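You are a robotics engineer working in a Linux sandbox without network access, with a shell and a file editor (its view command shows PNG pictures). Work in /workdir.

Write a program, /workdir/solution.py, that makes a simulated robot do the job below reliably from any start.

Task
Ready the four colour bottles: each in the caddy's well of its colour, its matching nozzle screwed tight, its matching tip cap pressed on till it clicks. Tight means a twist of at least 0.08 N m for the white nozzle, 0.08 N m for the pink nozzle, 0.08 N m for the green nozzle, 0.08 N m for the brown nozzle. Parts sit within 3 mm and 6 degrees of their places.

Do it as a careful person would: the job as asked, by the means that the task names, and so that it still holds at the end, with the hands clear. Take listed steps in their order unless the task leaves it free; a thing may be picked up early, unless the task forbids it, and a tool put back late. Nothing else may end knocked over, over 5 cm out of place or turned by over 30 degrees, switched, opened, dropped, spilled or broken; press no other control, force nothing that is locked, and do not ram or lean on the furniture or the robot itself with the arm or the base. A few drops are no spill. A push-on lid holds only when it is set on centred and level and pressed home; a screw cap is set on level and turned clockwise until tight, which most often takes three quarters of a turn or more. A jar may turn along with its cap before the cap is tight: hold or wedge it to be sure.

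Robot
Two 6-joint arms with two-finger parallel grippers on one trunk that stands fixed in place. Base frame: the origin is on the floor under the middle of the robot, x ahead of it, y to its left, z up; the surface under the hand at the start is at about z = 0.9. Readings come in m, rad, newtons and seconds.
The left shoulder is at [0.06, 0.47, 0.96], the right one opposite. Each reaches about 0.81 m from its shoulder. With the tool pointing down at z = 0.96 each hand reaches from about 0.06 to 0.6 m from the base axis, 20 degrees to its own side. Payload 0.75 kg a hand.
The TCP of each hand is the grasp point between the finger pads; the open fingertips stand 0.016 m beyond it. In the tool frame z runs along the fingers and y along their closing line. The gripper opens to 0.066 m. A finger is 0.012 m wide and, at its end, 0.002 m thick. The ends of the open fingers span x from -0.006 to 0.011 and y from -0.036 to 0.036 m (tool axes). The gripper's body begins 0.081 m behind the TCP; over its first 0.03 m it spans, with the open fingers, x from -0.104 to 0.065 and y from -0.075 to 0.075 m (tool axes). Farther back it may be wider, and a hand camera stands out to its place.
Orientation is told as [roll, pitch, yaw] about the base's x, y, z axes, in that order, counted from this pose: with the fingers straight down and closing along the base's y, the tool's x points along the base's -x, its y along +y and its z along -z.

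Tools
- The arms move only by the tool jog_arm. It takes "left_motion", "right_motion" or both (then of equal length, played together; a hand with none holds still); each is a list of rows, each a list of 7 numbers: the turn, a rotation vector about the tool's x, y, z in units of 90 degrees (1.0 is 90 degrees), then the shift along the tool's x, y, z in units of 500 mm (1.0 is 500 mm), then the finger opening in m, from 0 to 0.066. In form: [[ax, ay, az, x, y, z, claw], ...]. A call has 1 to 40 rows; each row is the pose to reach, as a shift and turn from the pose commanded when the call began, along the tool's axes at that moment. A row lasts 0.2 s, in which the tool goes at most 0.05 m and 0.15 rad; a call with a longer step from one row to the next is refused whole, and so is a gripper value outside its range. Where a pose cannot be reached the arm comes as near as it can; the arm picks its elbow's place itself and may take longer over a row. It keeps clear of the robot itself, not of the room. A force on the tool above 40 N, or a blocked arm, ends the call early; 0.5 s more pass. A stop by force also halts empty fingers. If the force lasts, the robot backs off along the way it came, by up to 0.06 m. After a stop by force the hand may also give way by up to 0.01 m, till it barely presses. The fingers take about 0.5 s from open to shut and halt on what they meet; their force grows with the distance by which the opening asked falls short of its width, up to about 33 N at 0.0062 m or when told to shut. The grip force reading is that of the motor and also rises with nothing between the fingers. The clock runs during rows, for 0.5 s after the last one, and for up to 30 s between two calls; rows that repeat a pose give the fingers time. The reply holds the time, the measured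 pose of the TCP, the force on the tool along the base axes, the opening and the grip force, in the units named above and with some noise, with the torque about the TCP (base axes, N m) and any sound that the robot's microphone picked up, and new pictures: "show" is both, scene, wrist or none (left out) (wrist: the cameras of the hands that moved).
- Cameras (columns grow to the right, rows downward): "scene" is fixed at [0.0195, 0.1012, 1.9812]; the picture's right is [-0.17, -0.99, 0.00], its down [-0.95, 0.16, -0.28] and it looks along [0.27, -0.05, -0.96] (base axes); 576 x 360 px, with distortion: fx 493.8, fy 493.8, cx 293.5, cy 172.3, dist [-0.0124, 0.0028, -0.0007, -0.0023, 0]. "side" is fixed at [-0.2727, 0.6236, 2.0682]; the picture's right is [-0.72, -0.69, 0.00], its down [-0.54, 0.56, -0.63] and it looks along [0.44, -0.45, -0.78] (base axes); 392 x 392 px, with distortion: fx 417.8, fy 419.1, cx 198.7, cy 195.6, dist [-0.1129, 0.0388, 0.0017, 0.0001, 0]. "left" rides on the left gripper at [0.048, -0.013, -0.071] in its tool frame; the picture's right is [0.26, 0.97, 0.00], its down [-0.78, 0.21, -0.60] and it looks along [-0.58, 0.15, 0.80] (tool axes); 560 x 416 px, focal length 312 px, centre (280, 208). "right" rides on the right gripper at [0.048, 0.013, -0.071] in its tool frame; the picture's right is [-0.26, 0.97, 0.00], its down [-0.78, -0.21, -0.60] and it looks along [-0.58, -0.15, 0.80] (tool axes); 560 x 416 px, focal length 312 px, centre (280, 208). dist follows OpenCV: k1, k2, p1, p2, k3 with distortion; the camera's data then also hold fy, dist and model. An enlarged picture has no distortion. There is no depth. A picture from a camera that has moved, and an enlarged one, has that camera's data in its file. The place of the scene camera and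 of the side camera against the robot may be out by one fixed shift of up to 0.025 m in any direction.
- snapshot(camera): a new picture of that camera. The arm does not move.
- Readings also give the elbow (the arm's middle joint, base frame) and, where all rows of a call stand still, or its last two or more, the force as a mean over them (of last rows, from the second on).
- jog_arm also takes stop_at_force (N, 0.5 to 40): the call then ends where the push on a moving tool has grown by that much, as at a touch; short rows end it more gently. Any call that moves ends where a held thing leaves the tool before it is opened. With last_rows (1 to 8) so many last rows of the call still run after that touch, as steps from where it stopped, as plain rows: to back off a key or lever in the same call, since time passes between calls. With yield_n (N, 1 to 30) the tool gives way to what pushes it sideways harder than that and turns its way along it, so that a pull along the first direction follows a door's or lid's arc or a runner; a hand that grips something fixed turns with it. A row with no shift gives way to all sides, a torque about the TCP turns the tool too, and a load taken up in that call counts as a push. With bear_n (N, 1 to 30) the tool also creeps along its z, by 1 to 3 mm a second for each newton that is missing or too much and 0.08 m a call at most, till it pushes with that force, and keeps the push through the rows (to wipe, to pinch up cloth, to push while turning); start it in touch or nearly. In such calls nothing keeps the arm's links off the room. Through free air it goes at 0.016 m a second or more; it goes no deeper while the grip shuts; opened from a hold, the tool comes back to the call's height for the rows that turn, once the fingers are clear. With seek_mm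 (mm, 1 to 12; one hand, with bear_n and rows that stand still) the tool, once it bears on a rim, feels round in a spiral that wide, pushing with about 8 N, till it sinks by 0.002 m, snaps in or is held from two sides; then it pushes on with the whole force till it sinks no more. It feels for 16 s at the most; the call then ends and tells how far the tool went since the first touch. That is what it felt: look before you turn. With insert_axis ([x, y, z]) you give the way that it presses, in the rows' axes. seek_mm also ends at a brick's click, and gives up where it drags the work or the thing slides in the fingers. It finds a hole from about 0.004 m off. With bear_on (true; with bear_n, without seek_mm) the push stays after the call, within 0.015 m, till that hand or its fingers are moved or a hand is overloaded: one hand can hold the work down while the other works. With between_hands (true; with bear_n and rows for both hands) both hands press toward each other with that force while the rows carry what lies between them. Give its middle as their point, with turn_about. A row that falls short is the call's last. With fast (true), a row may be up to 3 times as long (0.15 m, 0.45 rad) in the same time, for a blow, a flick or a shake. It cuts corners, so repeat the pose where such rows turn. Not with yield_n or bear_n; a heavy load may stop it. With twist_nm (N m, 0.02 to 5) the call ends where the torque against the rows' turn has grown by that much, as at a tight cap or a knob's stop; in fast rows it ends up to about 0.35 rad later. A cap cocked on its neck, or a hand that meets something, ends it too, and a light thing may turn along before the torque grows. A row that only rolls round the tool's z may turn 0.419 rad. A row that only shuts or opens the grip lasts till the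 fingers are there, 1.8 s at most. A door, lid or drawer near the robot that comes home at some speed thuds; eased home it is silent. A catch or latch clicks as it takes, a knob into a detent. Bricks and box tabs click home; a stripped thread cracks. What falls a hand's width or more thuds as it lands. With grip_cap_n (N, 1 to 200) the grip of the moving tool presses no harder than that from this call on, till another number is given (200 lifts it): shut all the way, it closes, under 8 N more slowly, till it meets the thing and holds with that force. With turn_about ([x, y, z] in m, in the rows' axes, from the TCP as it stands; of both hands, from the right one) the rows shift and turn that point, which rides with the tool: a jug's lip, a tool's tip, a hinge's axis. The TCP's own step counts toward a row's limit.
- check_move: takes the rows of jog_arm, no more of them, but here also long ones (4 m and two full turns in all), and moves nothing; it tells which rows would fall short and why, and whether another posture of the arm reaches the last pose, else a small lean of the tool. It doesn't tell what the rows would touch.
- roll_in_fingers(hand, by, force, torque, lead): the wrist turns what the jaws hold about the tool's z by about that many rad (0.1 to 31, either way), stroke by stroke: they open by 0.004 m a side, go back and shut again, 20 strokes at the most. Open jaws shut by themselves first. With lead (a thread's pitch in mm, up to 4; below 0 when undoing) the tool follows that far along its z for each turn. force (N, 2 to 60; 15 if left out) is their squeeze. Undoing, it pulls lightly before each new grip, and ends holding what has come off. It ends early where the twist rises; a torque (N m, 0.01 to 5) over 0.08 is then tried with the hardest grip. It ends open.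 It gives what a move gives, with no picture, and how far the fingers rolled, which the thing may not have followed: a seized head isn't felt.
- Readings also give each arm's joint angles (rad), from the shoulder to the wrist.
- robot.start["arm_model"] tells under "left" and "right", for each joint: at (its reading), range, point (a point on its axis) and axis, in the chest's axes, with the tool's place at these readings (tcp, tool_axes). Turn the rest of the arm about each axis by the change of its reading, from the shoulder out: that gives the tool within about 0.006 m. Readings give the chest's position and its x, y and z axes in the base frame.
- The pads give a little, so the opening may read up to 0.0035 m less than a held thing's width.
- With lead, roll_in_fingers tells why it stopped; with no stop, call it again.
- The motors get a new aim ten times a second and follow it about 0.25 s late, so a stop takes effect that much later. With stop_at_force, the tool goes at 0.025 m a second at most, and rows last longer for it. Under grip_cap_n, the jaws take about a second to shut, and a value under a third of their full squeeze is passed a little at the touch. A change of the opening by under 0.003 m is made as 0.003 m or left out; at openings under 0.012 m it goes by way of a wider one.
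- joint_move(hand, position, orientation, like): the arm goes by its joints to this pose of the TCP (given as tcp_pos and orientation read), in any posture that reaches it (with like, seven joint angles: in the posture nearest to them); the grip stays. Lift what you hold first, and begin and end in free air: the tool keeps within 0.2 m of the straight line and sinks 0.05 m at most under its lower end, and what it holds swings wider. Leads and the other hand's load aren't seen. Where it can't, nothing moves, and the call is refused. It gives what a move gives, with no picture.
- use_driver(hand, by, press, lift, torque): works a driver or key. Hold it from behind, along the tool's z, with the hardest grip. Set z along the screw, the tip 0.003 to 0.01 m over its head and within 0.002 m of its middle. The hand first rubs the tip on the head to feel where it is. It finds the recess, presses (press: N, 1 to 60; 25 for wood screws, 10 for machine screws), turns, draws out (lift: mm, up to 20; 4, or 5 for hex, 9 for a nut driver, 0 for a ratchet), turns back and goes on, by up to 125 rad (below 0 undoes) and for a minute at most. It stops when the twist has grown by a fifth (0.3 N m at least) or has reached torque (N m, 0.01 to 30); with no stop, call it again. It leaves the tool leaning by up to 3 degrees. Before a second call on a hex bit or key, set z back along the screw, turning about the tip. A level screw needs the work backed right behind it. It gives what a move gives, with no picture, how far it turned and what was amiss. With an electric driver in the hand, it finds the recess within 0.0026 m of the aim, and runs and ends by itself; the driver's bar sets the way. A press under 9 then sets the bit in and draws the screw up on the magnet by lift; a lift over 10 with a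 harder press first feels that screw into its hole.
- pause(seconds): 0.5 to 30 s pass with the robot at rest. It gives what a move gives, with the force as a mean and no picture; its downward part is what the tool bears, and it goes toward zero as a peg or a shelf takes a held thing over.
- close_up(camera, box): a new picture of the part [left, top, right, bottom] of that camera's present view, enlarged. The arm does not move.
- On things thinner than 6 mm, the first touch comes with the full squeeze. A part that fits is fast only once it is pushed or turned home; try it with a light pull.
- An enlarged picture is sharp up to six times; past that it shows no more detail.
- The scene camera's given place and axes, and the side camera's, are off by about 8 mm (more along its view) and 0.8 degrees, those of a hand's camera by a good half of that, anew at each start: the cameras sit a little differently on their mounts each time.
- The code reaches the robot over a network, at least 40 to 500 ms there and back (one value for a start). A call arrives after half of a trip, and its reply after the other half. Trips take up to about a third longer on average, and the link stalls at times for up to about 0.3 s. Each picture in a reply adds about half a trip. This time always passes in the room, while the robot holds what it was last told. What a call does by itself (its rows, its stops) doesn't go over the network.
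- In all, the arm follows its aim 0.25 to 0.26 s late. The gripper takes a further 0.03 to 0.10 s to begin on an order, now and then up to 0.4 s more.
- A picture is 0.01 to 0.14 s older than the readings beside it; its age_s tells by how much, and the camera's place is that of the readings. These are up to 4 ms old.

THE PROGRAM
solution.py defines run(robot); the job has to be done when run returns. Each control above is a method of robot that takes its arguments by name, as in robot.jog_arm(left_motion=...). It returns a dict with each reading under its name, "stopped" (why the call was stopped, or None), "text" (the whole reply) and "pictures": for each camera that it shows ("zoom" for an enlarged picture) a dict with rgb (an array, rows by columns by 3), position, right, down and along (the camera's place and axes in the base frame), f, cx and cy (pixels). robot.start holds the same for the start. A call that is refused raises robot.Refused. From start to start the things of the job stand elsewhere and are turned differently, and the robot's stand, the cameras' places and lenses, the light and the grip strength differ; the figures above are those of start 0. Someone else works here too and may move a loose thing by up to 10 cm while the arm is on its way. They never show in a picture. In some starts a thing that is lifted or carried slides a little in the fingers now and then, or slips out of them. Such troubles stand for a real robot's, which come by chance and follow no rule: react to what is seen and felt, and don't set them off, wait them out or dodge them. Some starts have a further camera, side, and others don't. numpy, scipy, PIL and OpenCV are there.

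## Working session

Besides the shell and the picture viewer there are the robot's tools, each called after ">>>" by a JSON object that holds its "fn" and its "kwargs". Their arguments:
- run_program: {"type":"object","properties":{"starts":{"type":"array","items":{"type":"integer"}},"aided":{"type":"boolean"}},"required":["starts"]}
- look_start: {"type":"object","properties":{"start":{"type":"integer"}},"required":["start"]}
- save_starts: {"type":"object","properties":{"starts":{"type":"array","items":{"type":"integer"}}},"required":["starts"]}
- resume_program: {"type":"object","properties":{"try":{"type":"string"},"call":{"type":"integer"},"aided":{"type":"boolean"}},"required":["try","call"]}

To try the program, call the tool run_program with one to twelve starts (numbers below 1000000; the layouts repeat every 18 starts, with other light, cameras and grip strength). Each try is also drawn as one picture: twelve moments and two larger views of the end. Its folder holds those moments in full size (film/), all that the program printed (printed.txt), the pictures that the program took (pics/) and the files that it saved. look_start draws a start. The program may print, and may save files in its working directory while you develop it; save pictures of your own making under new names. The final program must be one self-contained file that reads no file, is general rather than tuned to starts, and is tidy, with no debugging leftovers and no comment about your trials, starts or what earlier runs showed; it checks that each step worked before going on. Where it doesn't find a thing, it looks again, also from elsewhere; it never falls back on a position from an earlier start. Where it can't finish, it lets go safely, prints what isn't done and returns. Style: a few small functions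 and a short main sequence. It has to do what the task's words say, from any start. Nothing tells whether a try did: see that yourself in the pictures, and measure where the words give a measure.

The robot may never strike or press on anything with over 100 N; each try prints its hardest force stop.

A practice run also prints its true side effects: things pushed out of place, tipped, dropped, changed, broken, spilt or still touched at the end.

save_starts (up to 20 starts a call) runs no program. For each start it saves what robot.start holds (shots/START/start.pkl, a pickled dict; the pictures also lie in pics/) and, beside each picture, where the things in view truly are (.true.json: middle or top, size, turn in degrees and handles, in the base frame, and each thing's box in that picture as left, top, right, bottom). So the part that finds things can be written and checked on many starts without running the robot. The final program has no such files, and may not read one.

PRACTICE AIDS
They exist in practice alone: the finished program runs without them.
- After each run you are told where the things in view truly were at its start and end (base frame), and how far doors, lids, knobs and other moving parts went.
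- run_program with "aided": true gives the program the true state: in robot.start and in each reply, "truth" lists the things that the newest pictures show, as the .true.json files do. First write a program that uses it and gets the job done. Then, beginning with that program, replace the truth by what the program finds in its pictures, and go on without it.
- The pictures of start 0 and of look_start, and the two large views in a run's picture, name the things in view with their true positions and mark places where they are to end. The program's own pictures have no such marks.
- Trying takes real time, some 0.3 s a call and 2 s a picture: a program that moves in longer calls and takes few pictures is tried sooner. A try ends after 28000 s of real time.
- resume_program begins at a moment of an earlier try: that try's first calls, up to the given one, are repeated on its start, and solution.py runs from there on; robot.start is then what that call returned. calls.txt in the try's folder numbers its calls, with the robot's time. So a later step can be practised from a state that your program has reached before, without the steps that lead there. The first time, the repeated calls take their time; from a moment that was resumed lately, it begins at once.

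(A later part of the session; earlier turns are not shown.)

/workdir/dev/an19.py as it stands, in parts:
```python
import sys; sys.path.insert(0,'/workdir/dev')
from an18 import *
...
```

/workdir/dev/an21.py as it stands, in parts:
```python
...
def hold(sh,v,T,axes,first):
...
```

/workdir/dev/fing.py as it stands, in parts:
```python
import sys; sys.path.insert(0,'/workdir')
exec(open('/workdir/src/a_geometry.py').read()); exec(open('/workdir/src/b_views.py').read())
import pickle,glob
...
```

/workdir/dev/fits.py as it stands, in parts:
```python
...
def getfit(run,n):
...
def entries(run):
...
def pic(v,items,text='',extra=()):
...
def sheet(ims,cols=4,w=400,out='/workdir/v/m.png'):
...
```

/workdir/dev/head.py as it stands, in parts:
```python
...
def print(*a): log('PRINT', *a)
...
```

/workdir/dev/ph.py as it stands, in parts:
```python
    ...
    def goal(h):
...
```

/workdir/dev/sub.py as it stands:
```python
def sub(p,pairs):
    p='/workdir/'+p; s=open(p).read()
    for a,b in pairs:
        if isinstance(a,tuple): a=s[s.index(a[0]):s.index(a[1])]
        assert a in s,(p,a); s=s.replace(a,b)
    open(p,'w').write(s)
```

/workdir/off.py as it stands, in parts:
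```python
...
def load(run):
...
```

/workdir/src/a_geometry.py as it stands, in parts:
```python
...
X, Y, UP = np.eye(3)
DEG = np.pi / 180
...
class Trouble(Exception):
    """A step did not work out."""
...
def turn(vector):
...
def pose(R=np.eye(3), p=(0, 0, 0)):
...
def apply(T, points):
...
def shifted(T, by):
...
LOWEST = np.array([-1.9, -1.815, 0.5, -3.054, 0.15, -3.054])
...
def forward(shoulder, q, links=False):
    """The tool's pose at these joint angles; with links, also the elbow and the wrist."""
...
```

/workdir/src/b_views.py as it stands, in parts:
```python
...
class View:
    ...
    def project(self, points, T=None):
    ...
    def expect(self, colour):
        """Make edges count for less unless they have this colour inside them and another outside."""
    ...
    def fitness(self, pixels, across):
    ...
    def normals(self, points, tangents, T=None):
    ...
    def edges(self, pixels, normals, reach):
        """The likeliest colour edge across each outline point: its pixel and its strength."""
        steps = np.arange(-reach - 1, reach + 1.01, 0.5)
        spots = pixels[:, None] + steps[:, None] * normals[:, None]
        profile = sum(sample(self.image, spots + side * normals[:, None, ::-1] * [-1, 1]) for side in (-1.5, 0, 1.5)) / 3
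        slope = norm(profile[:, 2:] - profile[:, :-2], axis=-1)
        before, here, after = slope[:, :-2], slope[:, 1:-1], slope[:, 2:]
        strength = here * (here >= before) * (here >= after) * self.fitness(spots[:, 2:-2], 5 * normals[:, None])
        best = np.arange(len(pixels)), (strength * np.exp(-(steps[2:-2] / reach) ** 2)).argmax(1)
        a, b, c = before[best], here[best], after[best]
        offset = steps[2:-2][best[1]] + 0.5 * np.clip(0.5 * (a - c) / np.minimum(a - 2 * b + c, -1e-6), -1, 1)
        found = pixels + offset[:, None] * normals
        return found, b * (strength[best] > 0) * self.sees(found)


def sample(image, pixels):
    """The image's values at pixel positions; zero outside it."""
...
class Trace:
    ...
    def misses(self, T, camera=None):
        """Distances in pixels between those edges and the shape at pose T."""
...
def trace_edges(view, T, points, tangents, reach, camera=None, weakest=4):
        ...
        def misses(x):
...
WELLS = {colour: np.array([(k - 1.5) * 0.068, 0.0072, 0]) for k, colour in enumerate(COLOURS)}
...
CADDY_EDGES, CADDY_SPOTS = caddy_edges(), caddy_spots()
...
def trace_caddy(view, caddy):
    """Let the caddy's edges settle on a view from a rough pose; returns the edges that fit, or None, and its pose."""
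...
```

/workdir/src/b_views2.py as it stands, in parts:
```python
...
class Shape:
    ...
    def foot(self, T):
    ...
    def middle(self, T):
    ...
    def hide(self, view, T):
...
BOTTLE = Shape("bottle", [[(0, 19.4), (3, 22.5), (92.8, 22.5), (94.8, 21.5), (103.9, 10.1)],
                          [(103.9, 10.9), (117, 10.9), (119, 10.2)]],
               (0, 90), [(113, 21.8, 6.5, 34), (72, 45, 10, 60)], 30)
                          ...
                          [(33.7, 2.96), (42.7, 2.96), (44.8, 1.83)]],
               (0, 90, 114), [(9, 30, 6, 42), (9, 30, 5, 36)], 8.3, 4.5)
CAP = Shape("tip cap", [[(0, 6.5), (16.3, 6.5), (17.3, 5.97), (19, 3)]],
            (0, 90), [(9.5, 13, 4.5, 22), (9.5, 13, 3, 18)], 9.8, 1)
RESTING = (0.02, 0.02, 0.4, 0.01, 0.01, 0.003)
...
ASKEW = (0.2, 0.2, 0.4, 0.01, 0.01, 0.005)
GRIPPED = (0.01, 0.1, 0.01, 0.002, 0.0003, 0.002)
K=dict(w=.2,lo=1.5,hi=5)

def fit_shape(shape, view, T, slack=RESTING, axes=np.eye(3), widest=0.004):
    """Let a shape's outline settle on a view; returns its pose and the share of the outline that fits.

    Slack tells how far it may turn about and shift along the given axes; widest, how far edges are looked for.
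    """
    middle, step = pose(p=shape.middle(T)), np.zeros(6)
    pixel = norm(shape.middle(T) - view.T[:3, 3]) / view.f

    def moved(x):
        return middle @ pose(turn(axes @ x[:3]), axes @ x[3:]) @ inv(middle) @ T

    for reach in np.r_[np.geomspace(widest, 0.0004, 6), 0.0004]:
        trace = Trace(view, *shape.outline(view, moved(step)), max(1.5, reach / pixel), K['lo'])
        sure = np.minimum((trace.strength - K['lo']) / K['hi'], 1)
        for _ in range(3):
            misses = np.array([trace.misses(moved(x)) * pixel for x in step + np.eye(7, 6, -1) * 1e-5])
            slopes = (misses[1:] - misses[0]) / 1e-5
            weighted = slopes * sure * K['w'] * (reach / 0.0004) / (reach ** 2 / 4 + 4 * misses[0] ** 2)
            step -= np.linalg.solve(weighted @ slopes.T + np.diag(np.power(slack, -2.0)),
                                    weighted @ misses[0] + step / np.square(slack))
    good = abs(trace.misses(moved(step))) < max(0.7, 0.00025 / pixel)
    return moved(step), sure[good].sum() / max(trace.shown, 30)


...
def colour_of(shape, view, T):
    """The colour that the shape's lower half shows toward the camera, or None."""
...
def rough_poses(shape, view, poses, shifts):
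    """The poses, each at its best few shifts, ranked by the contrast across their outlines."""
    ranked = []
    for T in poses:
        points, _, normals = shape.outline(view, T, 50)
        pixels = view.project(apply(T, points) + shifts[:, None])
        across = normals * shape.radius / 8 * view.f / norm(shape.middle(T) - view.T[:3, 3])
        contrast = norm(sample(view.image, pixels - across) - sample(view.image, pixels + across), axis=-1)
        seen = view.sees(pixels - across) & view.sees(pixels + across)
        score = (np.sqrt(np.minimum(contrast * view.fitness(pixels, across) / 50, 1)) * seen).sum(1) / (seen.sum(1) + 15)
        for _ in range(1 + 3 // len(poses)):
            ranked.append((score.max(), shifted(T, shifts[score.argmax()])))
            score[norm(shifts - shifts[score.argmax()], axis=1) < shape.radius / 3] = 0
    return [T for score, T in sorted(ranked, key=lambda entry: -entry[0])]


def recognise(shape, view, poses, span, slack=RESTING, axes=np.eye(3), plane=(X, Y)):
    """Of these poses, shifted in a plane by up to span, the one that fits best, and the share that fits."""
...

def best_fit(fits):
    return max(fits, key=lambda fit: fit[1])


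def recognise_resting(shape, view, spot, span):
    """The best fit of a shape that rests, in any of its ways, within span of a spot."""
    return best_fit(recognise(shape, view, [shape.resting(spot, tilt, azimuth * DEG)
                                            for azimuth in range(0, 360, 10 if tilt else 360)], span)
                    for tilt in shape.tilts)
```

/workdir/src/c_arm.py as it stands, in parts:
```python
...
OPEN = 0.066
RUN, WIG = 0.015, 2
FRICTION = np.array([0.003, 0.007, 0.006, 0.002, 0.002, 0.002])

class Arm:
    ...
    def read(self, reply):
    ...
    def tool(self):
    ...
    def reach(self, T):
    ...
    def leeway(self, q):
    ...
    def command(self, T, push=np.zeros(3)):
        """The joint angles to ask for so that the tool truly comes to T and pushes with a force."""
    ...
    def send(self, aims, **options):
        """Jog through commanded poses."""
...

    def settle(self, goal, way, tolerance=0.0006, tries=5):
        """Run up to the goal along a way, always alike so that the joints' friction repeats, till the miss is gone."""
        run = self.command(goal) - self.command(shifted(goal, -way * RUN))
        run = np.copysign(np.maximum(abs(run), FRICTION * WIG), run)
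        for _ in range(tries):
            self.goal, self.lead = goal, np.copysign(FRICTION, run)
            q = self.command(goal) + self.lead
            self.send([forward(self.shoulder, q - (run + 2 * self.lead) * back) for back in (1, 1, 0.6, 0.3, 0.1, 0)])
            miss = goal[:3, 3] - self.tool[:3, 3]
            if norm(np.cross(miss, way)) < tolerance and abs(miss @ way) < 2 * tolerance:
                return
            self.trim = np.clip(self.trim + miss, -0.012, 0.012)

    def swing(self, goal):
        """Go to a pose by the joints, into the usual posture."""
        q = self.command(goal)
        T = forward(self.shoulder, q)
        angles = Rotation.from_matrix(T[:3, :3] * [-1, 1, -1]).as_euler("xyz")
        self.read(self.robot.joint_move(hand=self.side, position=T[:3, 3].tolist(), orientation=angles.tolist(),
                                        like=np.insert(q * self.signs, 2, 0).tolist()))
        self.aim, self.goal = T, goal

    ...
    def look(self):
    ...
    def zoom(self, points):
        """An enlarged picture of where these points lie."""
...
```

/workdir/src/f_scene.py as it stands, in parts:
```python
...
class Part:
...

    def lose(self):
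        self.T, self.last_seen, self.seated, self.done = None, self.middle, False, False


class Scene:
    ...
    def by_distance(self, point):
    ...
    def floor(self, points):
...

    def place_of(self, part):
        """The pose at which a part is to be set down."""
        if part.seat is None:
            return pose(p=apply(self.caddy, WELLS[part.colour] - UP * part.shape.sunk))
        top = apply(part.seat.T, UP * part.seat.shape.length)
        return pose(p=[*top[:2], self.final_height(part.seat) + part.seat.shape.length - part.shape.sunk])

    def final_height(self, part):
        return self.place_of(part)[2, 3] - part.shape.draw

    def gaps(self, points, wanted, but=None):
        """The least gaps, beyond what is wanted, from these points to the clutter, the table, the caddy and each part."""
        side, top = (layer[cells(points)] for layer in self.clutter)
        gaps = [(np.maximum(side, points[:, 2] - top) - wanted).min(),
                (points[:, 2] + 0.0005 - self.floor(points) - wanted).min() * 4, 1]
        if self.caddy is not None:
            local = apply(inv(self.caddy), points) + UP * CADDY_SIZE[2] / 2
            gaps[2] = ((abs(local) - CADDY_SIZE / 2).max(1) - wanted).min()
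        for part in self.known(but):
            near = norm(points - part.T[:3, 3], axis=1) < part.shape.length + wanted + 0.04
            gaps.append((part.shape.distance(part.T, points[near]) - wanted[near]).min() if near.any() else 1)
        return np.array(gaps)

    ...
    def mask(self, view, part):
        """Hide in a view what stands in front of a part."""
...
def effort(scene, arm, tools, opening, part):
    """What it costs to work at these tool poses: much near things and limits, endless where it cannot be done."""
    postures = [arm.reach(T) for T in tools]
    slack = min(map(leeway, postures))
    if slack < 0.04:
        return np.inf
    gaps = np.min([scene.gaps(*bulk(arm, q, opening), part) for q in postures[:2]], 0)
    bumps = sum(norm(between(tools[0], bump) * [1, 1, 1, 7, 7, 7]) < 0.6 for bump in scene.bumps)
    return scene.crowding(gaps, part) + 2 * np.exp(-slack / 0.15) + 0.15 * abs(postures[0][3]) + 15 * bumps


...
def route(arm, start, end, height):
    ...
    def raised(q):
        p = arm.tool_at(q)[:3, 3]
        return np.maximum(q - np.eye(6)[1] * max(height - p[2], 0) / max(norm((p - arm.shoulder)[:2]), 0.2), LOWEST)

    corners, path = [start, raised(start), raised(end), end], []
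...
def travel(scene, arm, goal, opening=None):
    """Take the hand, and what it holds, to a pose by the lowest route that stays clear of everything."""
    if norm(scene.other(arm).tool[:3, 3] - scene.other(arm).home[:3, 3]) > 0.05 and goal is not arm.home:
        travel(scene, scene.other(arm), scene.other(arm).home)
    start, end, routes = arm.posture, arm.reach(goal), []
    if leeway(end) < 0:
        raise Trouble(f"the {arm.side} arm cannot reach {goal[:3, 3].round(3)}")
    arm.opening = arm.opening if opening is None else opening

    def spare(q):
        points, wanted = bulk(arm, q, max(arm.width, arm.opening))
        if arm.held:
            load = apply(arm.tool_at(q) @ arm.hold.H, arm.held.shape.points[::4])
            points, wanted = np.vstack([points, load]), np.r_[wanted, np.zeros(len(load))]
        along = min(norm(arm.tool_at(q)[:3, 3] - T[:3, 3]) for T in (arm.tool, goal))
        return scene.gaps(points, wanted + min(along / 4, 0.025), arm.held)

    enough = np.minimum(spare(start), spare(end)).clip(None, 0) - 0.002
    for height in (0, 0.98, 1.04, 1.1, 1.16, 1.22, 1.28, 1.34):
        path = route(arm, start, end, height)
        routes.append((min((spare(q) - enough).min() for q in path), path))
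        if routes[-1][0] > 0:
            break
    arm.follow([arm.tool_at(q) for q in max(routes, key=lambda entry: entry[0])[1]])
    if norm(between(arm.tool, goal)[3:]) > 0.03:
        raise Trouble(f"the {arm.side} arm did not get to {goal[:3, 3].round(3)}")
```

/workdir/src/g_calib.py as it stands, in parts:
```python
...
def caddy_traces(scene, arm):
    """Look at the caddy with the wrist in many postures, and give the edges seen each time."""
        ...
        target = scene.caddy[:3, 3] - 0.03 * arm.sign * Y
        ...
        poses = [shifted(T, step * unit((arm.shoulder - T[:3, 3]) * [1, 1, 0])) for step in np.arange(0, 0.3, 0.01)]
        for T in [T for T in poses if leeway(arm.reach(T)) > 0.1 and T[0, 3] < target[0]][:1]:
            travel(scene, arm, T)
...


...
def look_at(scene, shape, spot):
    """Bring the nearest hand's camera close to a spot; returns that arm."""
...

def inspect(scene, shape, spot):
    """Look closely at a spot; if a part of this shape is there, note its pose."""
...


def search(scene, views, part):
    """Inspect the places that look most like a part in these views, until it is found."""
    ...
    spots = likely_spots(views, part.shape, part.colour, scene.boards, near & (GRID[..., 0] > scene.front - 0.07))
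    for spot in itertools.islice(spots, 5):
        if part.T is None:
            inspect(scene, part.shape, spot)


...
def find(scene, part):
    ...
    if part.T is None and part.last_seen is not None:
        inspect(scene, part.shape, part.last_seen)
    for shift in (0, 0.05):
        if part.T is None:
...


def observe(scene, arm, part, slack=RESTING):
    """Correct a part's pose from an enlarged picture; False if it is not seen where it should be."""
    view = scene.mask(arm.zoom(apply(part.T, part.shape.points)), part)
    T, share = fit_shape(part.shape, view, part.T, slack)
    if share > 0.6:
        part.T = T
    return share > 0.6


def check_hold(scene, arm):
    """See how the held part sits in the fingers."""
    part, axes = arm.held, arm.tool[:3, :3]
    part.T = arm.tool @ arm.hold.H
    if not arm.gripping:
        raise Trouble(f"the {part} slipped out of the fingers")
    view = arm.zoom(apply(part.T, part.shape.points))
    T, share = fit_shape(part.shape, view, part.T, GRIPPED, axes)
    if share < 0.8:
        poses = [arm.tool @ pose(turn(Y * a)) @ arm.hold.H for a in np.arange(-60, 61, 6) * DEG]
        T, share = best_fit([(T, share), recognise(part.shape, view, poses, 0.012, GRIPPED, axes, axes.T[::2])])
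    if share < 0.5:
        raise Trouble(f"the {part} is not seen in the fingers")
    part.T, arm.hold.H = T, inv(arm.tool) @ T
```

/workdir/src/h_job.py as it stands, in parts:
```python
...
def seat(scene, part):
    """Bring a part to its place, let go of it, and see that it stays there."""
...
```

```bash
cd /workdir; cut -c12-250 runs/045_start*/log.txt
```

```text
 60 0.015 2 1.9,0.5,-7.1 0.5,-0.1,-0.5 | [0.5 0.1 1.2] [ 0.5 -0.   1.8] [-3.6  6.2 -4. ]
 60 0.015 4 2.1,-0.0,-6.8 0.2,0.2,-0.5 | [ 0.1 -0.  -0.2] [-0.3  0.3  1.4] [-3.   3.4 -3.1]
 60 0.008 2 2.1,0.4,-7.5 0.5,0.1,-0.4 | [ 0.3 -0.1  0.6] [-0.4  0.3  1.8] [-1.2  6.5 -3.6]
 60 0.025 2 1.9,0.9,-7.1 0.9,-0.1,0.5 -0.5,-0.3,-0.3 -0.6,0.5,1.2 0.5,-0.4,0.4 | [ 0.2 -0.1 -0.9] [-0.5 -0.2 -0.2] [-6.1  1.9 -2.9]
 skip 40
 100 0.015 2 1.4,-0.5,-0.1 -0.1,0.6,0.0 | [-0.8  0.5 -0.3] [-0.6  0.3 -0.6] [-3.8  1.6 -0.7]
 100 0.015 4 0.7,-0.7,-0.3 0.6,0.6,-0.4 -1.2,-0.4,-0.7 1.0,0.3,-0.2 -0.2,-0.2,0.3 | [-0.2  0.2  0.5] [-0.4 -0.1  0.2] [-3.   3.4 -0.7]
 100 0.008 2 0.6,-1.0,-0.4 -0.4,0.4,-0.8 | [-0.2  0.9 -0.3] [-0.8  0.3 -0.8] [1.  3.1 1.3]
 100 0.025 2 0.6,-0.2,-1.2 0.8,-0.5,0.1 0.1,-0.1,0.7 | [-0.3  0.4  0.2] [-1.1  0.1 -0.2] [-5.1 -2.5  2.4]
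 20 0.015 2 1.7,-0.8,-1.0 -0.1,0.5,0.0 | [ 0.   0.9 -0.6] [-0.4  0.7 -0.7] [-1.9 -2.5  4.7]
 20 0.015 4 1.5,-0.4,-1.1 -0.1,-0.3,-0.1 | [-0.6 -0.4  0.2] [-0.5  0.3  0.2] [-4.1 -3.9  3.1]
 20 0.008 2 0.9,-0.4,-1.5 0.5,0.2,0.4 | [-0.1 -0.   0. ] [-0.1  0.6  0.3] [-1.  -1.2 -3.6]
 20 0.025 2 1.5,-0.4,-1.2 0.2,0.9,-1.4 -0.6,-0.0,1.1 | [-0.9 -0.2  0.8] [-1.2  0.1  1.2] [-5.  -3.3  1.1]
 70 0.015 2 2.2,0.7,-6.0 -0.6,-0.1,-0.3 0.4,-0.5,3.3 -0.1,0.2,-0.6 | [-0.4  0.8 -1.5] [-0.6  0.5 -3. ] [-8.4  8.6 -6.4]
 70 0.015 4 2.9,-0.0,-6.9 -0.3,0.9,0.7 -1.1,0.3,0.0 0.7,-1.3,-0.1 0.2,1.1,0.0 | [-0.4 -0.2  0.1] [-0.5  0.2 -0.2] [-9.   5.2 -4.4]
 70 0.008 2 2.6,-0.0,-6.0 -0.2,0.6,-0.4 | [-0.7  1.  -0.4] [-0.8  0.5 -0.4] [-8.4  8.6 -6.4]
 70 0.025 2 1.9,0.4,-6.1 0.2,0.6,-0.2 | [ 0.2  1.  -0.5] [-0.2  0.4 -0.3] [-6.7  6.6  1.6]
 60 0.015 2 1.3,-0.0,-5.1 0.3,-0.5,-0.4 0.0,0.5,1.3 -0.3,0.8,1.7 -0.6,-0.3,-2.6 | [-0.6 -0.1  1.8] [-0.6  0.4  3.2] [ 1.6  3.1 -1.8]
 60 0.015 4 1.8,-0.5,-5.8 -0.1,0.7,0.1 -0.7,0.5,0.4 0.2,-0.8,0.1 -0.4,0.6,-0.1 | [-1.2  0.7  1.6] [-1.3  0.2  0.8] [-1.1  6.4 -1.4]
 60 0.008 2 0.9,-0.3,-5.3 -0.2,0.5,1.3 -0.5,0.3,0.6 | [-1.1 -0.1 -0.9] [-0.7  0.3  0.9] [-2.1  8.6 -2.9]
 60 0.025 2 0.7,0.9,-5.5 -0.1,-0.3,0.9 | [-0.7 -0.   1.6] [-0.7  0.3  2.9] [ 2.2  6.1 -0.9]
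 skip 40
 100 0.015 2 0.2,-1.6,0.7 0.4,0.8,0.6 -0.4,-0.0,-0.7 | [-0.6  0.7 -0.8] [-1.2  0.9 -1.2] [0.9 0.9 0.5]
 100 0.015 4 -0.2,-1.0,0.6 0.1,-0.4,0.5 | [-0.6 -0.   0.1] [-0.4  0.3  0.8] [ 1.5 -2.4 -0.4]
 100 0.008 2 0.0,-0.5,1.5 -0.3,-0.4,-0.2 | [-0.9 -0.3 -0.5] [-0.8 -0.5 -0.6] [-0.5 -2.5 -1.4]
 100 0.025 2 0.8,-1.6,0.6 -2.4,0.5,0.9 1.2,-0.1,-0.1 1.0,-0.1,0.2 -0.5,0.3,-0.4 | [-0.8  0.5 -1.5] [-0.9  0.9 -0.9] [ 1.9 -4.   1.6]
 20 0.015 2 1.3,-1.4,-0.1 -0.6,-0.0,0.4 -1.4,1.1,-1.3 0.5,-0.0,0.9 | [0.7 0.3 1.1] [0.5 0.1 1.3] [ 2.2 -3.7 -4.3]
 20 0.015 4 0.8,-1.0,-0.3 -1.0,-0.0,0.4 -0.1,-0.8,0.2 0.4,0.2,-0.5 | [0.1 0.6 0.1] [ 0.3  1.1 -0.6] [ 2.7 -3.  -1.5]
 20 0.008 2 0.8,-1.1,-0.4 -0.5,-1.1,0.6 0.2,1.1,-0.0 0.5,0.5,-0.4 -1.0,0.8,-0.0 | [-1.2  0.4  0.5] [-1.5  0.4  0.9] [-0.6 -2.5 -3.2]
 20 0.025 2 0.0,-0.3,0.1 | [-0.5 -0.2 -0.5] [-0.6  0.1 -0.6] [3.1 0.9 2. ]
 70 0.015 2 0.8,-0.4,-4.0 0.4,-0.7,2.4 -1.3,0.6,0.3 1.1,0.1,-1.5 -1.0,1.4,-0.3 | [-3.   1.4 -0.8] [-2.7  1.2 -0.2] [-1.8  6.8  4.8]
 70 0.015 4 0.0,0.4,-4.7 0.4,-0.0,-0.5 | [-0.5 -1.  -0.4] [-0.1 -0.4  2.6] [ 1.4  1.  -0.1]
 70 0.008 2 0.9,-0.2,-4.3 -0.3,1.2,0.1 0.1,-0.4,-0.4 | [ 0.2 -0.3  0.9] [-0.2 -0.8  0.5] [-5.5  2.1 -3.2]
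 70 0.025 2 2.0,0.2,-4.4 -0.4,0.7,-0.0 0.5,-0.6,0.2 -0.5,-0.9,0.1 -1.1,0.6,2.3 | [-1.4  0.8 -1.2] [-1.5  1.2 -1.6] [-1.   4.9 -1.2]
```

```bash
cd /workdir; cat dev/x2.py dev/x4.py | cut -c1-220; for r in 030_start0 032_start0 033_start0; do echo == $r; cut -c12-170 runs/$r/log.txt | grep -v "torque grew" | head -40; done
```

```text
def run(robot):
    scene = Scene(Spy(robot)); restore(scene, '/workdir/runs/028_start0/s0213.pkl')
    part = scene.parts[NOZZLE, 'brown']; seat(scene, part); mark(scene)
    arm, hold, spins = longest_stroke(scene, part); spins = spins[0] - np.arange(10) * 7.9 * DEG
    travel(scene, arm, backed(spun(part.T, spins[0]) @ inv(hold.H)), hold.opening)
    observe(scene, arm, part)
    start, turned = pose(p=part.T[:3, 3] + UP * .002), 0
    close_in(arm, spun(start, spins[0]) @ inv(hold.H))
    def rel():
        n, b = D['truth']['brown nozzle'], D['truth']['brown bottle']
        return n['yaw'], b['yaw'], (b['yaw'] - n['yaw']) % 360, n['centre'], D['truth'].get('colour caddy', {}).get('centre')
    log(rel())
    for f, s in [(5, 0)] * 3 + [(14, 3)] * 3 + [(5, 0)] * 3 + [(8, 0), (11, 0), (14, 0), (14, 3), (17, 3), (17, 5), (17, 7), (17, 10)]:
        push = -UP * f + scene.caddy[:3, 0] * s
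        sinks = [min(turned + spins[0] - spin, THREAD) * PITCH / (2 * np.pi) for spin in spins]
        tools = [spun(shifted(start, -UP * sink), spin) @ inv(hold.H) for spin, sink in zip(spins, sinks)]
        arm.settle(tools[0], 0.001, tries=4)
        arm.grip(0)
        _follow(arm, tools[:1] * 2 + tools + tools[-1:] * 2, push); F, M = arm.force, arm.torque; off = between(tools[-1], arm.tool)
        turned += spins[0] - spins[-1]
        arm.follow(tools[-1:] * 2)
        arm.grip(hold.opening, show='wrist')
        log(f, s, round(turned / DEG), F, M, mm(off), rel())
        arm.follow([pose(T[:3, :3], T[:3, 3] + UP * (sink - sinks[-1])) for T, sink in zip(tools, sinks)][::-1])
def run(robot):
    scene = Scene(Spy(robot)); restore(scene, '/workdir/runs/028_start0/s0213.pkl')
    for colour in ('brown', 'green'):
        part = scene.parts[NOZZLE, colour]
        seat(scene, part)
        arm, hold, spins = longest_stroke(scene, part)
        spins = np.linspace(spins[0], spins[-1], int((spins[0] - spins[-1]) / (7.9 * DEG)) + 2)
        travel(scene, arm, backed(spun(part.T, spins[0]) @ inv(hold.H)), hold.opening)
        observe(scene, arm, part)
        start, turned = pose(p=part.T[:3, 3] + UP * .002), 0
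        push = -UP * 17 + scene.caddy[:3, 0] * 3
        close_in(arm, spun(start, spins[0]) @ inv(hold.H))
        limits = [.08, .08, .05, .11, .03]
        while limits:
            sinks = [min(turned + spins[0] - spin, THREAD) * PITCH / (2 * np.pi) for spin in spins]
            tools = [spun(shifted(start, -UP * sink), spin) @ inv(hold.H) for spin, sink in zip(spins, sinks)]
            arm.settle(tools[0], 0.001, tries=3)
            arm.grip(0)
            arm.follow(tools[:1] * 3, push)
            limit = limits.pop(0) if turned + spins[0] - spins[-1] > THREAD else .05
            try:
                arm.follow(tools + tools[-1:] * 2, push, twist_nm=limit)
            except Trouble as e:
                st(arm, 'STOP')
                arm.grip(0); st(arm, 'still')
                arm.grip(hold.opening); st(arm, 'opened'); arm.grip(hold.opening); st(arm, 'opened'); arm.relax()
            went = -between(tools[0], arm.tool)[2] % (2 * np.pi) / DEG
            log('limit', limit, 'turned', turned / DEG, 'went', went)
            k = min(int(went * DEG / (spins[0] - spins[1]) + .5), len(spins) - 1)
            turned += went * DEG
            arm.follow(tools[k:k + 1] * 2)
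            arm.grip(hold.opening)
            arm.follow([pose(T[:3, :3], T[:3, 3] + UP * (sink - sinks[k])) for T, sink in zip(tools, sinks)][:k + 1][::-1])
        let_go(arm, hold.opening)
        part.T = shifted(start, -UP * .0065)
        observe(scene, arm, part)
== 030_start0
 plan brown nozzle right lean 0 roll 0 None
== 032_start0
== 033_start0
 plan brown nozzle right lean 0 roll 1 None
 observe brown nozzle share 0.97 moved [-0.1 -0.1  0.5] 0.3deg est-truth [ 4.2 -3.   1.1] z0.9300 tilt 0/0
 closed in [-0.5  0.2 -0.9] right p [ 391.  -265.8  927.1] F [-2.9 -1.5 -0.1] M [ 0.02 -0.03  0.05] w 42.0
 hold brown nozzle share 0.97 moved [-0.2  0.3  1.4] 0.1deg est-truth [ 3.3 -2.2  0.4] z0.9570 tilt 1/0
 hold brown nozzle share 1.00 moved [ 0.4 -0.2 -0.4] 0.0deg est-truth [ 3.9 -3.1  0. ] z1.0700 tilt 0/0
 observe brown bottle share 0.94 moved [ 0.9 -0.3  0. ] 0.4deg est-truth [ 5.1 -3.5  0.4] z0.9710 tilt 0/0
 lowered 0.6 right p [ 388.4 -115.9 1041.5] F [2.4 4.  5.6] M [-0.16  0.06  0.  ] w 28.5
 observe brown nozzle share 0.99 moved [-0.9 -0.5  0.6] 0.3deg est-truth [ 3.9 -3.1  0.6] z1.0450 tilt 0/0
 stroke right lean 0 180
 observe brown nozzle share 1.00 moved [ 0.1 -0.1  0. ] 0.1deg est-truth [ 3.9 -3.2  0.6] z1.0450 tilt 0/0
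 closed in [-0.1 -0.6 -0.3] right p [ 386.2 -114.8 1044.2] F [4.1 5.7 1.7] M [0.   0.01 0.03] w 41.5
 push [ -0.  -3. -17.] off [-0.  -1.9 -0.5] [-0.   0.3 -0.2] right p [ 386.3 -116.1 1044. ] F [ 0.   5.4 18.2] M [ 0.16 -0.12  0.02] w 28.6
 push [ -0.  -3. -17.] off [ 1.  -1.3 -0.7] [ 0.3  0.2 -0.3] right p [ 392.8 -113.5 1042.3] F [ 2.2  5.8 14.7] M [ 0.21 -0.02  0.03] w 28.6
 limit 0.05 turned 0.0 went 180.29957788494977
 push [ -0.  -3. -17.] off [-0.  -1.2 -1.1] [0.1 0.3 0. ] right p [ 386.3 -115.4 1041.9] F [ 1.   4.6 15.4] M [ 0.31 -0.12 -0.01] w 28.6
 push [ -0.  -3. -17.] off [ 0.3 -1.5 -1. ] [0.3 0.3 0.2] right p [ 392.1 -113.7 1040.5] F [ 2.9  8.3 15. ] M [0.16 0.06 0.  ] w 28.6
 limit 0.05 turned 180.29957788494977 went 179.82439072704673
 push [ -0.  -3. -17.] off [-0.7 -1.6 -0.7] [-0.1  0.2  0.1] right p [ 385.7 -115.8 1040.8] F [ 2.3  6.8 17.3] M [ 0.15 -0.04  0.04] w 28.6
 push [ -0.  -3. -17.] off [ 0.7 -1.  -0.7] [0.1 0.3 0.2] right p [ 392.5 -113.2 1039.3] F [ 3.5  6.9 14.3] M [ 0.28 -0.03  0.07] w 28.6
 limit 0.08 turned 360.1239686119965 went 179.76410864900308
 push [ -0.  -3. -17.] off [ 0.1 -1.5  0.6] [ 0.1  0.2 -0.2] right p [ 386.5 -115.7 1040.6] F [ 1.9  5.2 18. ] M [ 0.08 -0.13  0.03] w 28.6
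 STOP right p [ 386.7 -114.9 1040.8] F [1.2 0.8 1.5] M [-0.1   0.04 -0.06] w 28.8
 still right p [ 386.7 -114.9 1040.9] F [0.8 1.2 1.1] M [-0.06  0.02 -0.04] w 28.6
 opened right p [ 386.  -115.8 1040.9] F [-1.7 -1.7 -0.6] M [-0.01  0.   -0.03] w 41.7
 opened right p [ 386.1 -115.7 1041. ] F [-1.3 -1.3 -0.9] M [-0.01 -0.03 -0.03] w 41.7
 limit 0.08 turned 539.8880772609995 went 3.139451501603051
 push [ -0.  -3. -17.] off [-0.1 -0.9 -0.5] [-0.2  0.3 -0. ] right p [ 386.2 -115.1 1039.5] F [-2.3  3.2 16.5] M [ 0.34 -0.07 -0.02] w 28.8
 STOP right p [ 386.3 -114.8 1039.6] F [2.8 2.5 5.4] M [-0.28  0.1  -0.09] w 28.8
 still right p [ 386.3 -114.8 1039.6] F [1.3 2.9 5.1] M [-0.2   0.1  -0.07] w 28.8
 opened right p [ 386.2 -114.6 1039.6] F [-0.2  1.1  0.8] M [-0.03  0.03  0.02] w 41.8
 opened right p [ 386.2 -114.6 1039.6] F [0.  1.3 0.8] M [-0.03 -0.01  0.01] w 41.8
 limit 0.05 turned 543.0275287626026 went 2.558527676970086
 push [ -0.  -3. -17.] off [ 1.  -1.   0.8] [0.2 0.  0.1] right p [ 387.4 -115.2 1040.9] F [ 1.3  4.6 19.5] M [ 0.24 -0.06 -0.04] w 29.0
 STOP right p [ 387.3 -114.7 1041. ] F [2.4 2.9 4.7] M [-0.21  0.1  -0.05] w 28.8
 still right p [ 387.3 -114.7 1040.9] F [2.2 2.4 5. ] M [-0.21  0.11 -0.02] w 28.8
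 opened right p [ 386.8 -114.4 1041.1] F [-1.4 -1.1 -0.5] M [-0.01 -0.04  0.  ] w 41.8
 opened right p [ 386.8 -114.4 1041.2] F [-1.6 -0.9 -1.7] M [-0.01 -0.04 -0.02] w 41.8
 limit 0.11 turned 545.5860564395726 went 2.044024468684491
 push [ -0.  -3. -17.] off [ 1.1 -0.6  0.4] [ 0.1 -0.  -0.1] right p [ 387.4 -114.8 1040.4] F [-0.5  3.4 20.1] M [ 0.14 -0.06 -0.03] w 29.0
 STOP right p [ 387.7 -114.4 1040.6] F [2.4 1.9 4.9] M [-0.18  0.12 -0.05] w 29.0cut: runs/032_start0/log.txt: No such file or directory
```

```bash
cd /workdir; for r in 029_start0 031_start0; do echo == $r; cut -c12-200 runs/$r/log.txt | grep -v "torque grew" | tail -22; done; cat runs/030_start0/printed.txt | head; ls runs/030_start0 | head -30
```

```text
== 029_start0
 A [1.9  1.7  0.43 0.7  0.85 1.18 0.65 0.94] [7.  3.  0.7 1.1 1.6 3.2 1.7 2. ]
 B [2.8  1.7  0.42 0.59 0.89 1.12 0.54 0.62] [5.  3.  0.7 1.1 1.8 3.2 1.  1.5]
 C [3.4  0.5  0.44 0.66 0.63 1.43 0.5  0.64] [7.  1.  0.7 1.7 1.1 3.4 0.6 1.1]
== 031_start0
 == saved 
 stroke right lean 0 180
 observe brown nozzle share 1.00 moved [-0.7  0.1 -0.2] 0.1deg est-truth [ 3.2 -2.9  0.4] z1.0450 tilt 0/0
 closed in [-0.2  0.4  0.5] right p [ 389.2 -109.9 1044.8] F [4.2 5.6 0.8] M [-0.04 -0.02  0.04] w 42.8
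 (175.0, -53.0, 132.0, [0.385, -0.11, 1.045], [0.389, -0.008, 0.921])
 5 0 71 [2.  2.8 2.9] [ 0.21 -0.08  0.03] [ 4.8 -3.3  2.3 -0.2  0.2  0.4] (104.0, -76.0, 180.0, [0.385, -0.111, 1.045], [0.389, -0.008, 0.921])
 5 0 142 [3.  3.7 3.6] [ 0.23 -0.11  0.07] [-0.1  2.   3.7 -0.   0.3 -2.1] (31.0, -81.0, 248.0, [0.382, -0.105, 1.046], [0.389, -0.008, 0.921])
 5 0 213 [2.9 2.2 3.9] [ 0.22 -0.17  0.05] [-0.4 -2.8 11.6 -0.5  0.2  0.8] (-25.0, -69.0, 316.0, [0.385, -0.111, 1.044], [0.389, -0.008, 0.921])
 14 3 284 [ 2.6  6.  15. ] [0.22 0.06 0.06] [ 2.7  6.2 10.6  0.7 -1.3 -0.3] (-96.0, -71.0, 25.0, [0.385, -0.111, 1.043], [0.389, -0.008, 0.921])
 14 3 356 [ 1.9  5.4 14.5] [ 0.32 -0.04  0.03] [ 1.8  4.1  8.4  1.2 -1.3 -0.7] (-167.0, -71.0, 96.0, [0.385, -0.111, 1.043], [0.389, -0.008, 0.921])
 14 3 427 [ 4.2  7.6 14.3] [0.32 0.02 0.01] [ 2.8  2.   7.5  1.2 -1.1 -0.5] (123.0, -71.0, 166.0, [0.386, -0.11, 1.042], [0.389, -0.008, 0.921])
 5 0 498 [2.8 2.8 5.9] [ 0.21 -0.14  0.06] [ 3.9 -1.  12.7 -0.2  1.1 -0.3] (51.0, -74.0, 235.0, [0.385, -0.111, 1.041], [0.389, -0.008, 0.921])
 5 0 569 [2.6 3.4 7.6] [ 0.23 -0.16  0.11] [-0.2 -4.9 15.7  0.4  1.1 -0.1] (-19.0, -86.0, 293.0, [0.385, -0.11, 1.041], [0.389, -0.008, 0.921])
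 5 0 640 [3.3 2.7 6.6] [ 0.16 -0.05  0.04] [-0.3 -2.9 16.8  0.7  0.2 -0.5] (-89.0, -153.0, 296.0, [0.385, -0.111, 1.041], [0.389, -0.008, 0.921])
 8 0 711 [2.2 1.8 8.5] [0.2  0.01 0.08] [-0.4 -0.9 17.7  0.7  0.1 -0.9] (-160.0, 139.0, 299.0, [0.385, -0.111, 1.041], [0.389, -0.008, 0.921])
 11 0 782 [2.6 1.6 7.8] [ 0.   -0.06  0.06] [-0.3 -6.   9.9  2.  -1.2 -0.9] (130.0, 70.0, 300.0, [0.385, -0.111, 1.041], [0.389, -0.008, 0.921])
 14 0 853 [ 1.3  0.6 11.5] [ 0.26 -0.08  0.12] [ 2.  -3.2  5.8  1.8  0.1 -1.5] (59.0, 5.0, 306.0, [0.385, -0.11, 1.041], [0.389, -0.008, 0.921])
 14 3 924 [ 1.7  3.6 13.5] [0.36 0.1  0.1 ] [ 2.1  2.9  5.6  0.8 -0.9 -0.8] (-12.0, -62.0, 310.0, [0.385, -0.111, 1.041], [0.389, -0.008, 0.921])
 17 3 995 [ 0.9  4.1 13.4] [ 0.34 -0.16  0.11] [ 3.8  2.  10.7  1.  -1.4 -0.2] (-82.0, -130.0, 312.0, [0.385, -0.111, 1.041], [0.389, -0.008, 0.921])
 17 5 1066 [ 2.9  8.7 17.1] [0.28 0.09 0.08] [ 3.   6.   7.6  0.9 -1.7  0.2] (-153.0, 159.0, 312.0, [0.386, -0.111, 1.041], [0.389, -0.008, 0.921])
 17 7 1138 [ 0.9  8.4 15.9] [0.33 0.13 0.1 ] [ 3.   8.9  3.7  1.3 -3.3 -1.1] (136.0, 88.0, 312.0, [0.386, -0.11, 1.041], [0.389, -0.008, 0.921])
 17 10 1209 [-3.5  6.7 13.5] [0.52 0.03 0.14] [-1.5 19.1 -6.4  2.6 -7.3 -0.9] (66.0, 18.0, 312.0, [0.386, -0.11, 1.041], [0.389, -0.008, 0.921])
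Traceback (most recent call last):
  File "solution.py", line 1431, in run
    part = scene.parts[NOZZLE, 'brown']; seat(scene, part); mark(scene)
                                         ~~~~^^^^^^^^^^^^^
  File "solution.py", line 1273, in seat
    arm, hold = bring(scene, part)
calls.txt
film
film.png
log.txt
pics
printed.txt
solution.py
```

```bash
cd /workdir; cat > dev/an23.py <<'EOF'
from fits import *
import glob
ims=[]
for run in ('038_start9','038_start13','035_start8'):
    st=pickle.load(open(sorted(glob.glob(f'/workdir/runs/{run}/s0*.pkl'))[1],'rb')); caddy=st[0]
    for e in entries(run):
        if e['kind']=='hold' and 'bottle' in e['what'] and e['z']>1.005:
            sh,v,T,T2,q,a=getfit(run,e['n']); sh.hide(v,T2)
            out=[]
            for d in (0,.02,.04):
                C=shifted(caddy,Y*d); t=trace_edges(v,C,*CADDY_EDGES,3); 
                out.append((t.shown,int((abs(t.misses(C))<2).sum()),trace_caddy(v,C)[0] is not None))
            print(run,e['n'],round(v.f),out)
            ims.append(pic(v,[(sh,T2)],'%s %d'%(run,e['n']),extra=np.clip(v.project(apply(caddy,CADDY_EDGES[0])),-9,2000)))
sheet(ims[:12],4,380)
EOF
cd dev; python3 an23.py
```

```text
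038_start9 126 575 [(0, 0, False), (0, 0, False), (0, 0, False)]
038_start9 152 579 [(1, 0, False), (0, 0, False), (0, 0, False)]
038_start9 178 557 [(86, 62, False), (72, 16, False), (57, 7, False)]
038_start9 204 559 [(125, 79, False), (118, 25, False), (110, 10, False)]
038_start13 130 545 [(0, 0, False), (0, 0, False), (0, 0, False)]
038_start13 158 550 [(19, 2, False), (8, 0, False), (4, 0, False)]
038_start13 185 533 [(40, 25, False), (37, 5, False), (29, 5, False)]
038_start13 208 545 [(22, 10, False), (29, 2, False), (28, 0, False)]
035_start8 126 585 [(0, 0, False), (0, 0, False), (0, 0, False)]
035_start8 149 588 [(2, 0, False), (0, 0, False), (0, 0, False)]
035_start8 195 591 [(0, 0, False), (0, 0, False), (0, 0, False)]
035_start8 222 570 [(20, 5, False), (17, 0, False), (16, 3, False)]
```

View /workdir/v/m.png

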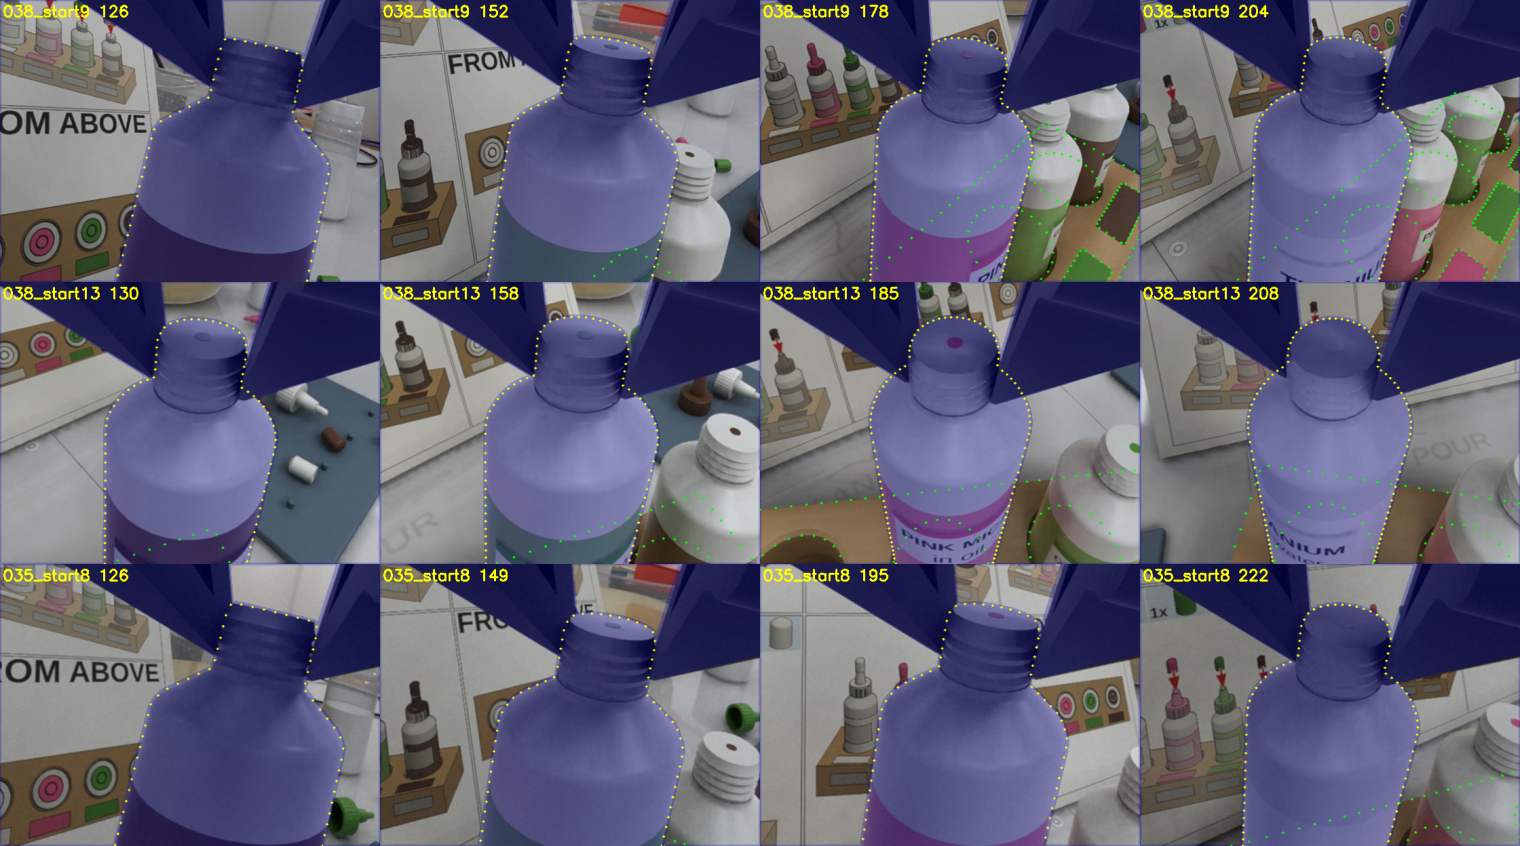

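```bash
cd /workdir; cat > /tmp/ed.py <<'EOF'
import sys; sys.path.insert(0,'/workdir/dev')
from sub import sub
sub('src/b_views.py',[
('''        profile = sum(sample(self.image, spots + side * normals[:, None, ::-1] * [-1, 1]) for side in (-1.5, 0, 1.5)) / 3
''','''        along = 1.5 * normals[:, None, ::-1] * [-1, 1]
        profile = np.mean([sample(self.image, spots + side * along) for side in (-1, 0, 1)], 0)
''')])
sub('src/b_views2.py',[
("GRIPPED = (0.01, 0.1, 0.01, 0.002, 0.0003, 0.002)\nK=dict(w=.2,lo=1.5,hi=5)\n","GRIPPED = (0.03, 0.1, 0.03, 0.003, 0.001, 0.003)\n\n"),
("K['lo'])\n        sure = np.minimum((trace.strength - K['lo']) / K['hi'], 1)","1.5)\n        sure = np.minimum((trace.strength - 1.5) / 5, 1)"),
("slopes * sure * K['w'] * (reach / 0.0004) /","slopes * sure * (reach / 0.002) /"),
("(0, 90, 114), [(9, 30, 6, 42)","(0, 114, 90), [(9, 30, 6, 42)"),
('''        score = (np.sqrt(np.minimum(contrast * view.fitness(pixels, across) / 50, 1)) * seen).sum(1) / (seen.sum(1) + 15)
''','''        votes = np.sqrt(np.minimum(contrast * view.fitness(pixels, across) / 50, 1))
        score = (votes * seen).sum(1) / (seen.sum(1) + 15)
'''),
(('def best_fit(','def recognise_resting'),'''def best_fit(fits):
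    return max(fits, key=lambda fit: fit[1])


def fit_near(shape, view, T, slack=RESTING, axes=np.eye(3)):
    return best_fit(fit_shape(shape, view, T, slack, axes, widest) for widest in (0.001, 0.004))


def fit_askew(shape, view, fit):
    """A fit of a resting shape, or a clearly better one in which it leans on something."""
    other = fit_near(shape, view, fit[0], ASKEW) if fit[1] < 0.85 else fit
    return other if other[1] > fit[1] + 0.12 else fit


'''),
])
sub('src/c_arm.py',[
('RUN, WIG = 0.015, 2\n',''),
(('    def settle(','    def swing('),'''    def settle(self, goal, way, tolerance=0.0007, tries=5):
        """Run up to the goal along a way, always alike so that the joints' friction repeats, till the miss is gone."""
        run = self.command(goal) - self.command(shifted(goal, -way * 0.012))
        run = np.copysign(np.maximum(abs(run), 3.5 * FRICTION), run)
        for _ in range(tries):
            self.goal, self.lead = goal, np.copysign(FRICTION, run)
            q = self.command(goal) + self.lead
            self.send([forward(self.shoulder, q - (run + 2 * self.lead) * back) for back in (1, 1, 0.6, 0.3, 0.1, 0)])
            miss = goal[:3, 3] - self.tool[:3, 3]
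            self.trim = np.clip(self.trim + miss * (0.9 if norm(miss) > 0.002 else 0.5), -0.012, 0.012)
            if norm(np.cross(miss, way)) < tolerance and abs(miss @ way) < 2.5 * tolerance:
                return

'''),
])
sub('src/f_scene.py',[
(('    def place_of(','    def gaps('),'''    def place_of(self, part):
        """The pose at which a part is to be set down."""
        top = (apply(self.caddy, WELLS[part.colour]) if part.seat is None
               else apply(part.seat.T, UP * part.seat.shape.length))
        return pose(p=top - UP * part.shape.sunk)

    def fast(self, part):
        """The pose of a seated part when it and all below it are fast."""
        below = self.caddy[2, 3] if part.seat is None else self.fast(part.seat)[2, 3] + part.seat.shape.length
        return pose(p=[*part.middle[:2], below - part.shape.sunk - part.shape.draw])

'''),
('slack = min(map(leeway, postures))','slack = min(map(arm.leeway, postures))'),
('''        return np.maximum(q - np.eye(6)[1] * max(height - p[2], 0) / max(norm((p - arm.shoulder)[:2]), 0.2), LOWEST)
''','''        most = np.eye(6)[1] * max(height - p[2], 0) / max(norm((p - arm.shoulder)[:2]), 0.2)
        return next((r for r in np.linspace(q - most, q, 12) if leeway(r) >= min(leeway(q), 0.12)), q)
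'''),
('    if leeway(end) < 0:','    if arm.leeway(end) < 0:'),
('    arm.opening = arm.opening if opening is None else opening\n','    arm.opening, arm.trim = arm.opening if opening is None else opening, np.zeros(3)\n'),
('''> 0.03:
        raise Trouble(f"the {arm.side} arm did not''','''> 0.03:
        arm.swing(arm.home)
        raise Trouble(f"the {arm.side} arm did not'''),
])
sub('src/g_calib.py',[
('if leeway(arm.reach(T)) > 0.1 and','if arm.leeway(arm.reach(T)) > 0.08 and'),
(('def inspect(','def search('),'''def inspect(scene, sought, spot):
    """Look closely at a spot; if the part sought, or another of its shape, is there, note its pose."""
    shape, spot = sought.shape, spot * [1, 1, 0] + UP * scene.floor(spot)
    around = spot + UP * shape.length / 2 + np.r_[np.eye(3), -np.eye(3)] * (shape.length / 2 + 0.02)
    view = sought.expected_in(look_at(scene, shape, spot).zoom(around))
    T, share = fit_askew(shape, view, recognise_resting(shape, view, spot, shape.radius + 0.008))
    part = scene.parts.get((shape, colour_of(shape, view, T)))
    if share > 0.74 and part and part.T is None:
        ray, sunk = shape.middle(T) - view.T[:3, 3], scene.floor(shape.middle(T)) - shape.foot(T)
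        part.T = shifted(T, ray / ray[2] * sunk) if abs(sunk) < 0.005 else T


'''),
('def search(scene, views, part):','def search(scene, views, part, count=5):'),
('itertools.islice(spots, 5)','itertools.islice(spots, count)'),
('            inspect(scene, part.shape, spot)','            inspect(scene, part, spot)'),
('''        inspect(scene, part.shape, part.last_seen)
''','''        inspect(scene, part, part.last_seen)
        if part.T is None:
            search(scene, [scene.by_distance(part.last_seen)[0].look()], part, 2)
'''),
])
s=open('/workdir/src/g_calib.py').read(); s=s[:s.index('def observe(')]+'''def observe(scene, arm, part, slack=RESTING):
    """Correct a part's pose from an enlarged picture; False if it is not seen where it should be."""
    view = part.expected_in(scene.mask(arm.zoom(apply(part.T, part.shape.points)), part))
    fit = fit_near(part.shape, view, part.T, slack)
    T, share = fit if part.seated else fit_askew(part.shape, view, fit)
    if share > 0.6:
        part.T = T
    return share > 0.6


def check_hold(scene, arm):
    """See how the held part sits in the fingers."""
    part, axes = arm.held, arm.tool[:3, :3]
    part.T = arm.tool @ arm.hold.H
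    if not arm.gripping:
        raise Trouble(f"the {part} slipped out of the fingers")
    view = part.expected_in(arm.zoom(apply(part.T, part.shape.points)))
    fit = fit_near(part.shape, view, part.T, GRIPPED, axes)
    if fit[1] < 0.9:
        pivot = pose(axes, part.middle if part.shape is CAP else arm.tool[:3, 3] + axes[:, 2] * 0.01)
        poses = [pivot @ pose(turn(Y * a)) @ inv(pivot) @ part.T for a in np.arange(-60, 61, 6) * DEG]
        other = recognise(part.shape, view, poses, 0.012, GRIPPED, axes, axes.T[::2])
        fit = other if other[1] > fit[1] + 0.05 else fit
    if fit[1] > 0.55:
        part.T, arm.hold.H = fit[0], inv(arm.tool) @ fit[0]
'''
open('/workdir/src/g_calib.py','w').write(s)
sub('src/f_scene.py',[('''    def lose(self):''','''    def expected_in(self, view):
        if self.shape is not BOTTLE:
            view.expect(self.colour)
        return view

    def lose(self):''')])
EOF
python3 /tmp/ed.py; cat dev/an17.py
```

```text
import sys,time,warnings; sys.path.insert(0,'/workdir'); warnings.simplefilter('ignore')
from off import *
import re,os
S={'bottle':BOTTLE,'nozzle':NOZZLE,'tip cap':CAP}
for run in sys.argv[1:]:
    for f in sorted(glob.glob(f'runs/{run}/d*_inspect*')):
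        n=f.split('/')[-1][1:5]; name,p,T,T2,q,a=pickle.load(open(f'runs/{run}/f{n}.pkl','rb')); sh=S[name]
        v=unpack(p); v.image=p['rgb'].astype(np.float32)
        spot=np.r_[sh.middle(T)[:2],sh.foot(T)]; t0=time.time()
        T3,q3=recognise_resting(sh,v,spot,sh.radius+.008)
        print(run,n,name,'%.2f -> %.2f'%(q,q3),colour_of(sh,v,T3),round(angle(T3[:3,2],UP)/DEG),'%.1fs'%(time.time()-t0))
```

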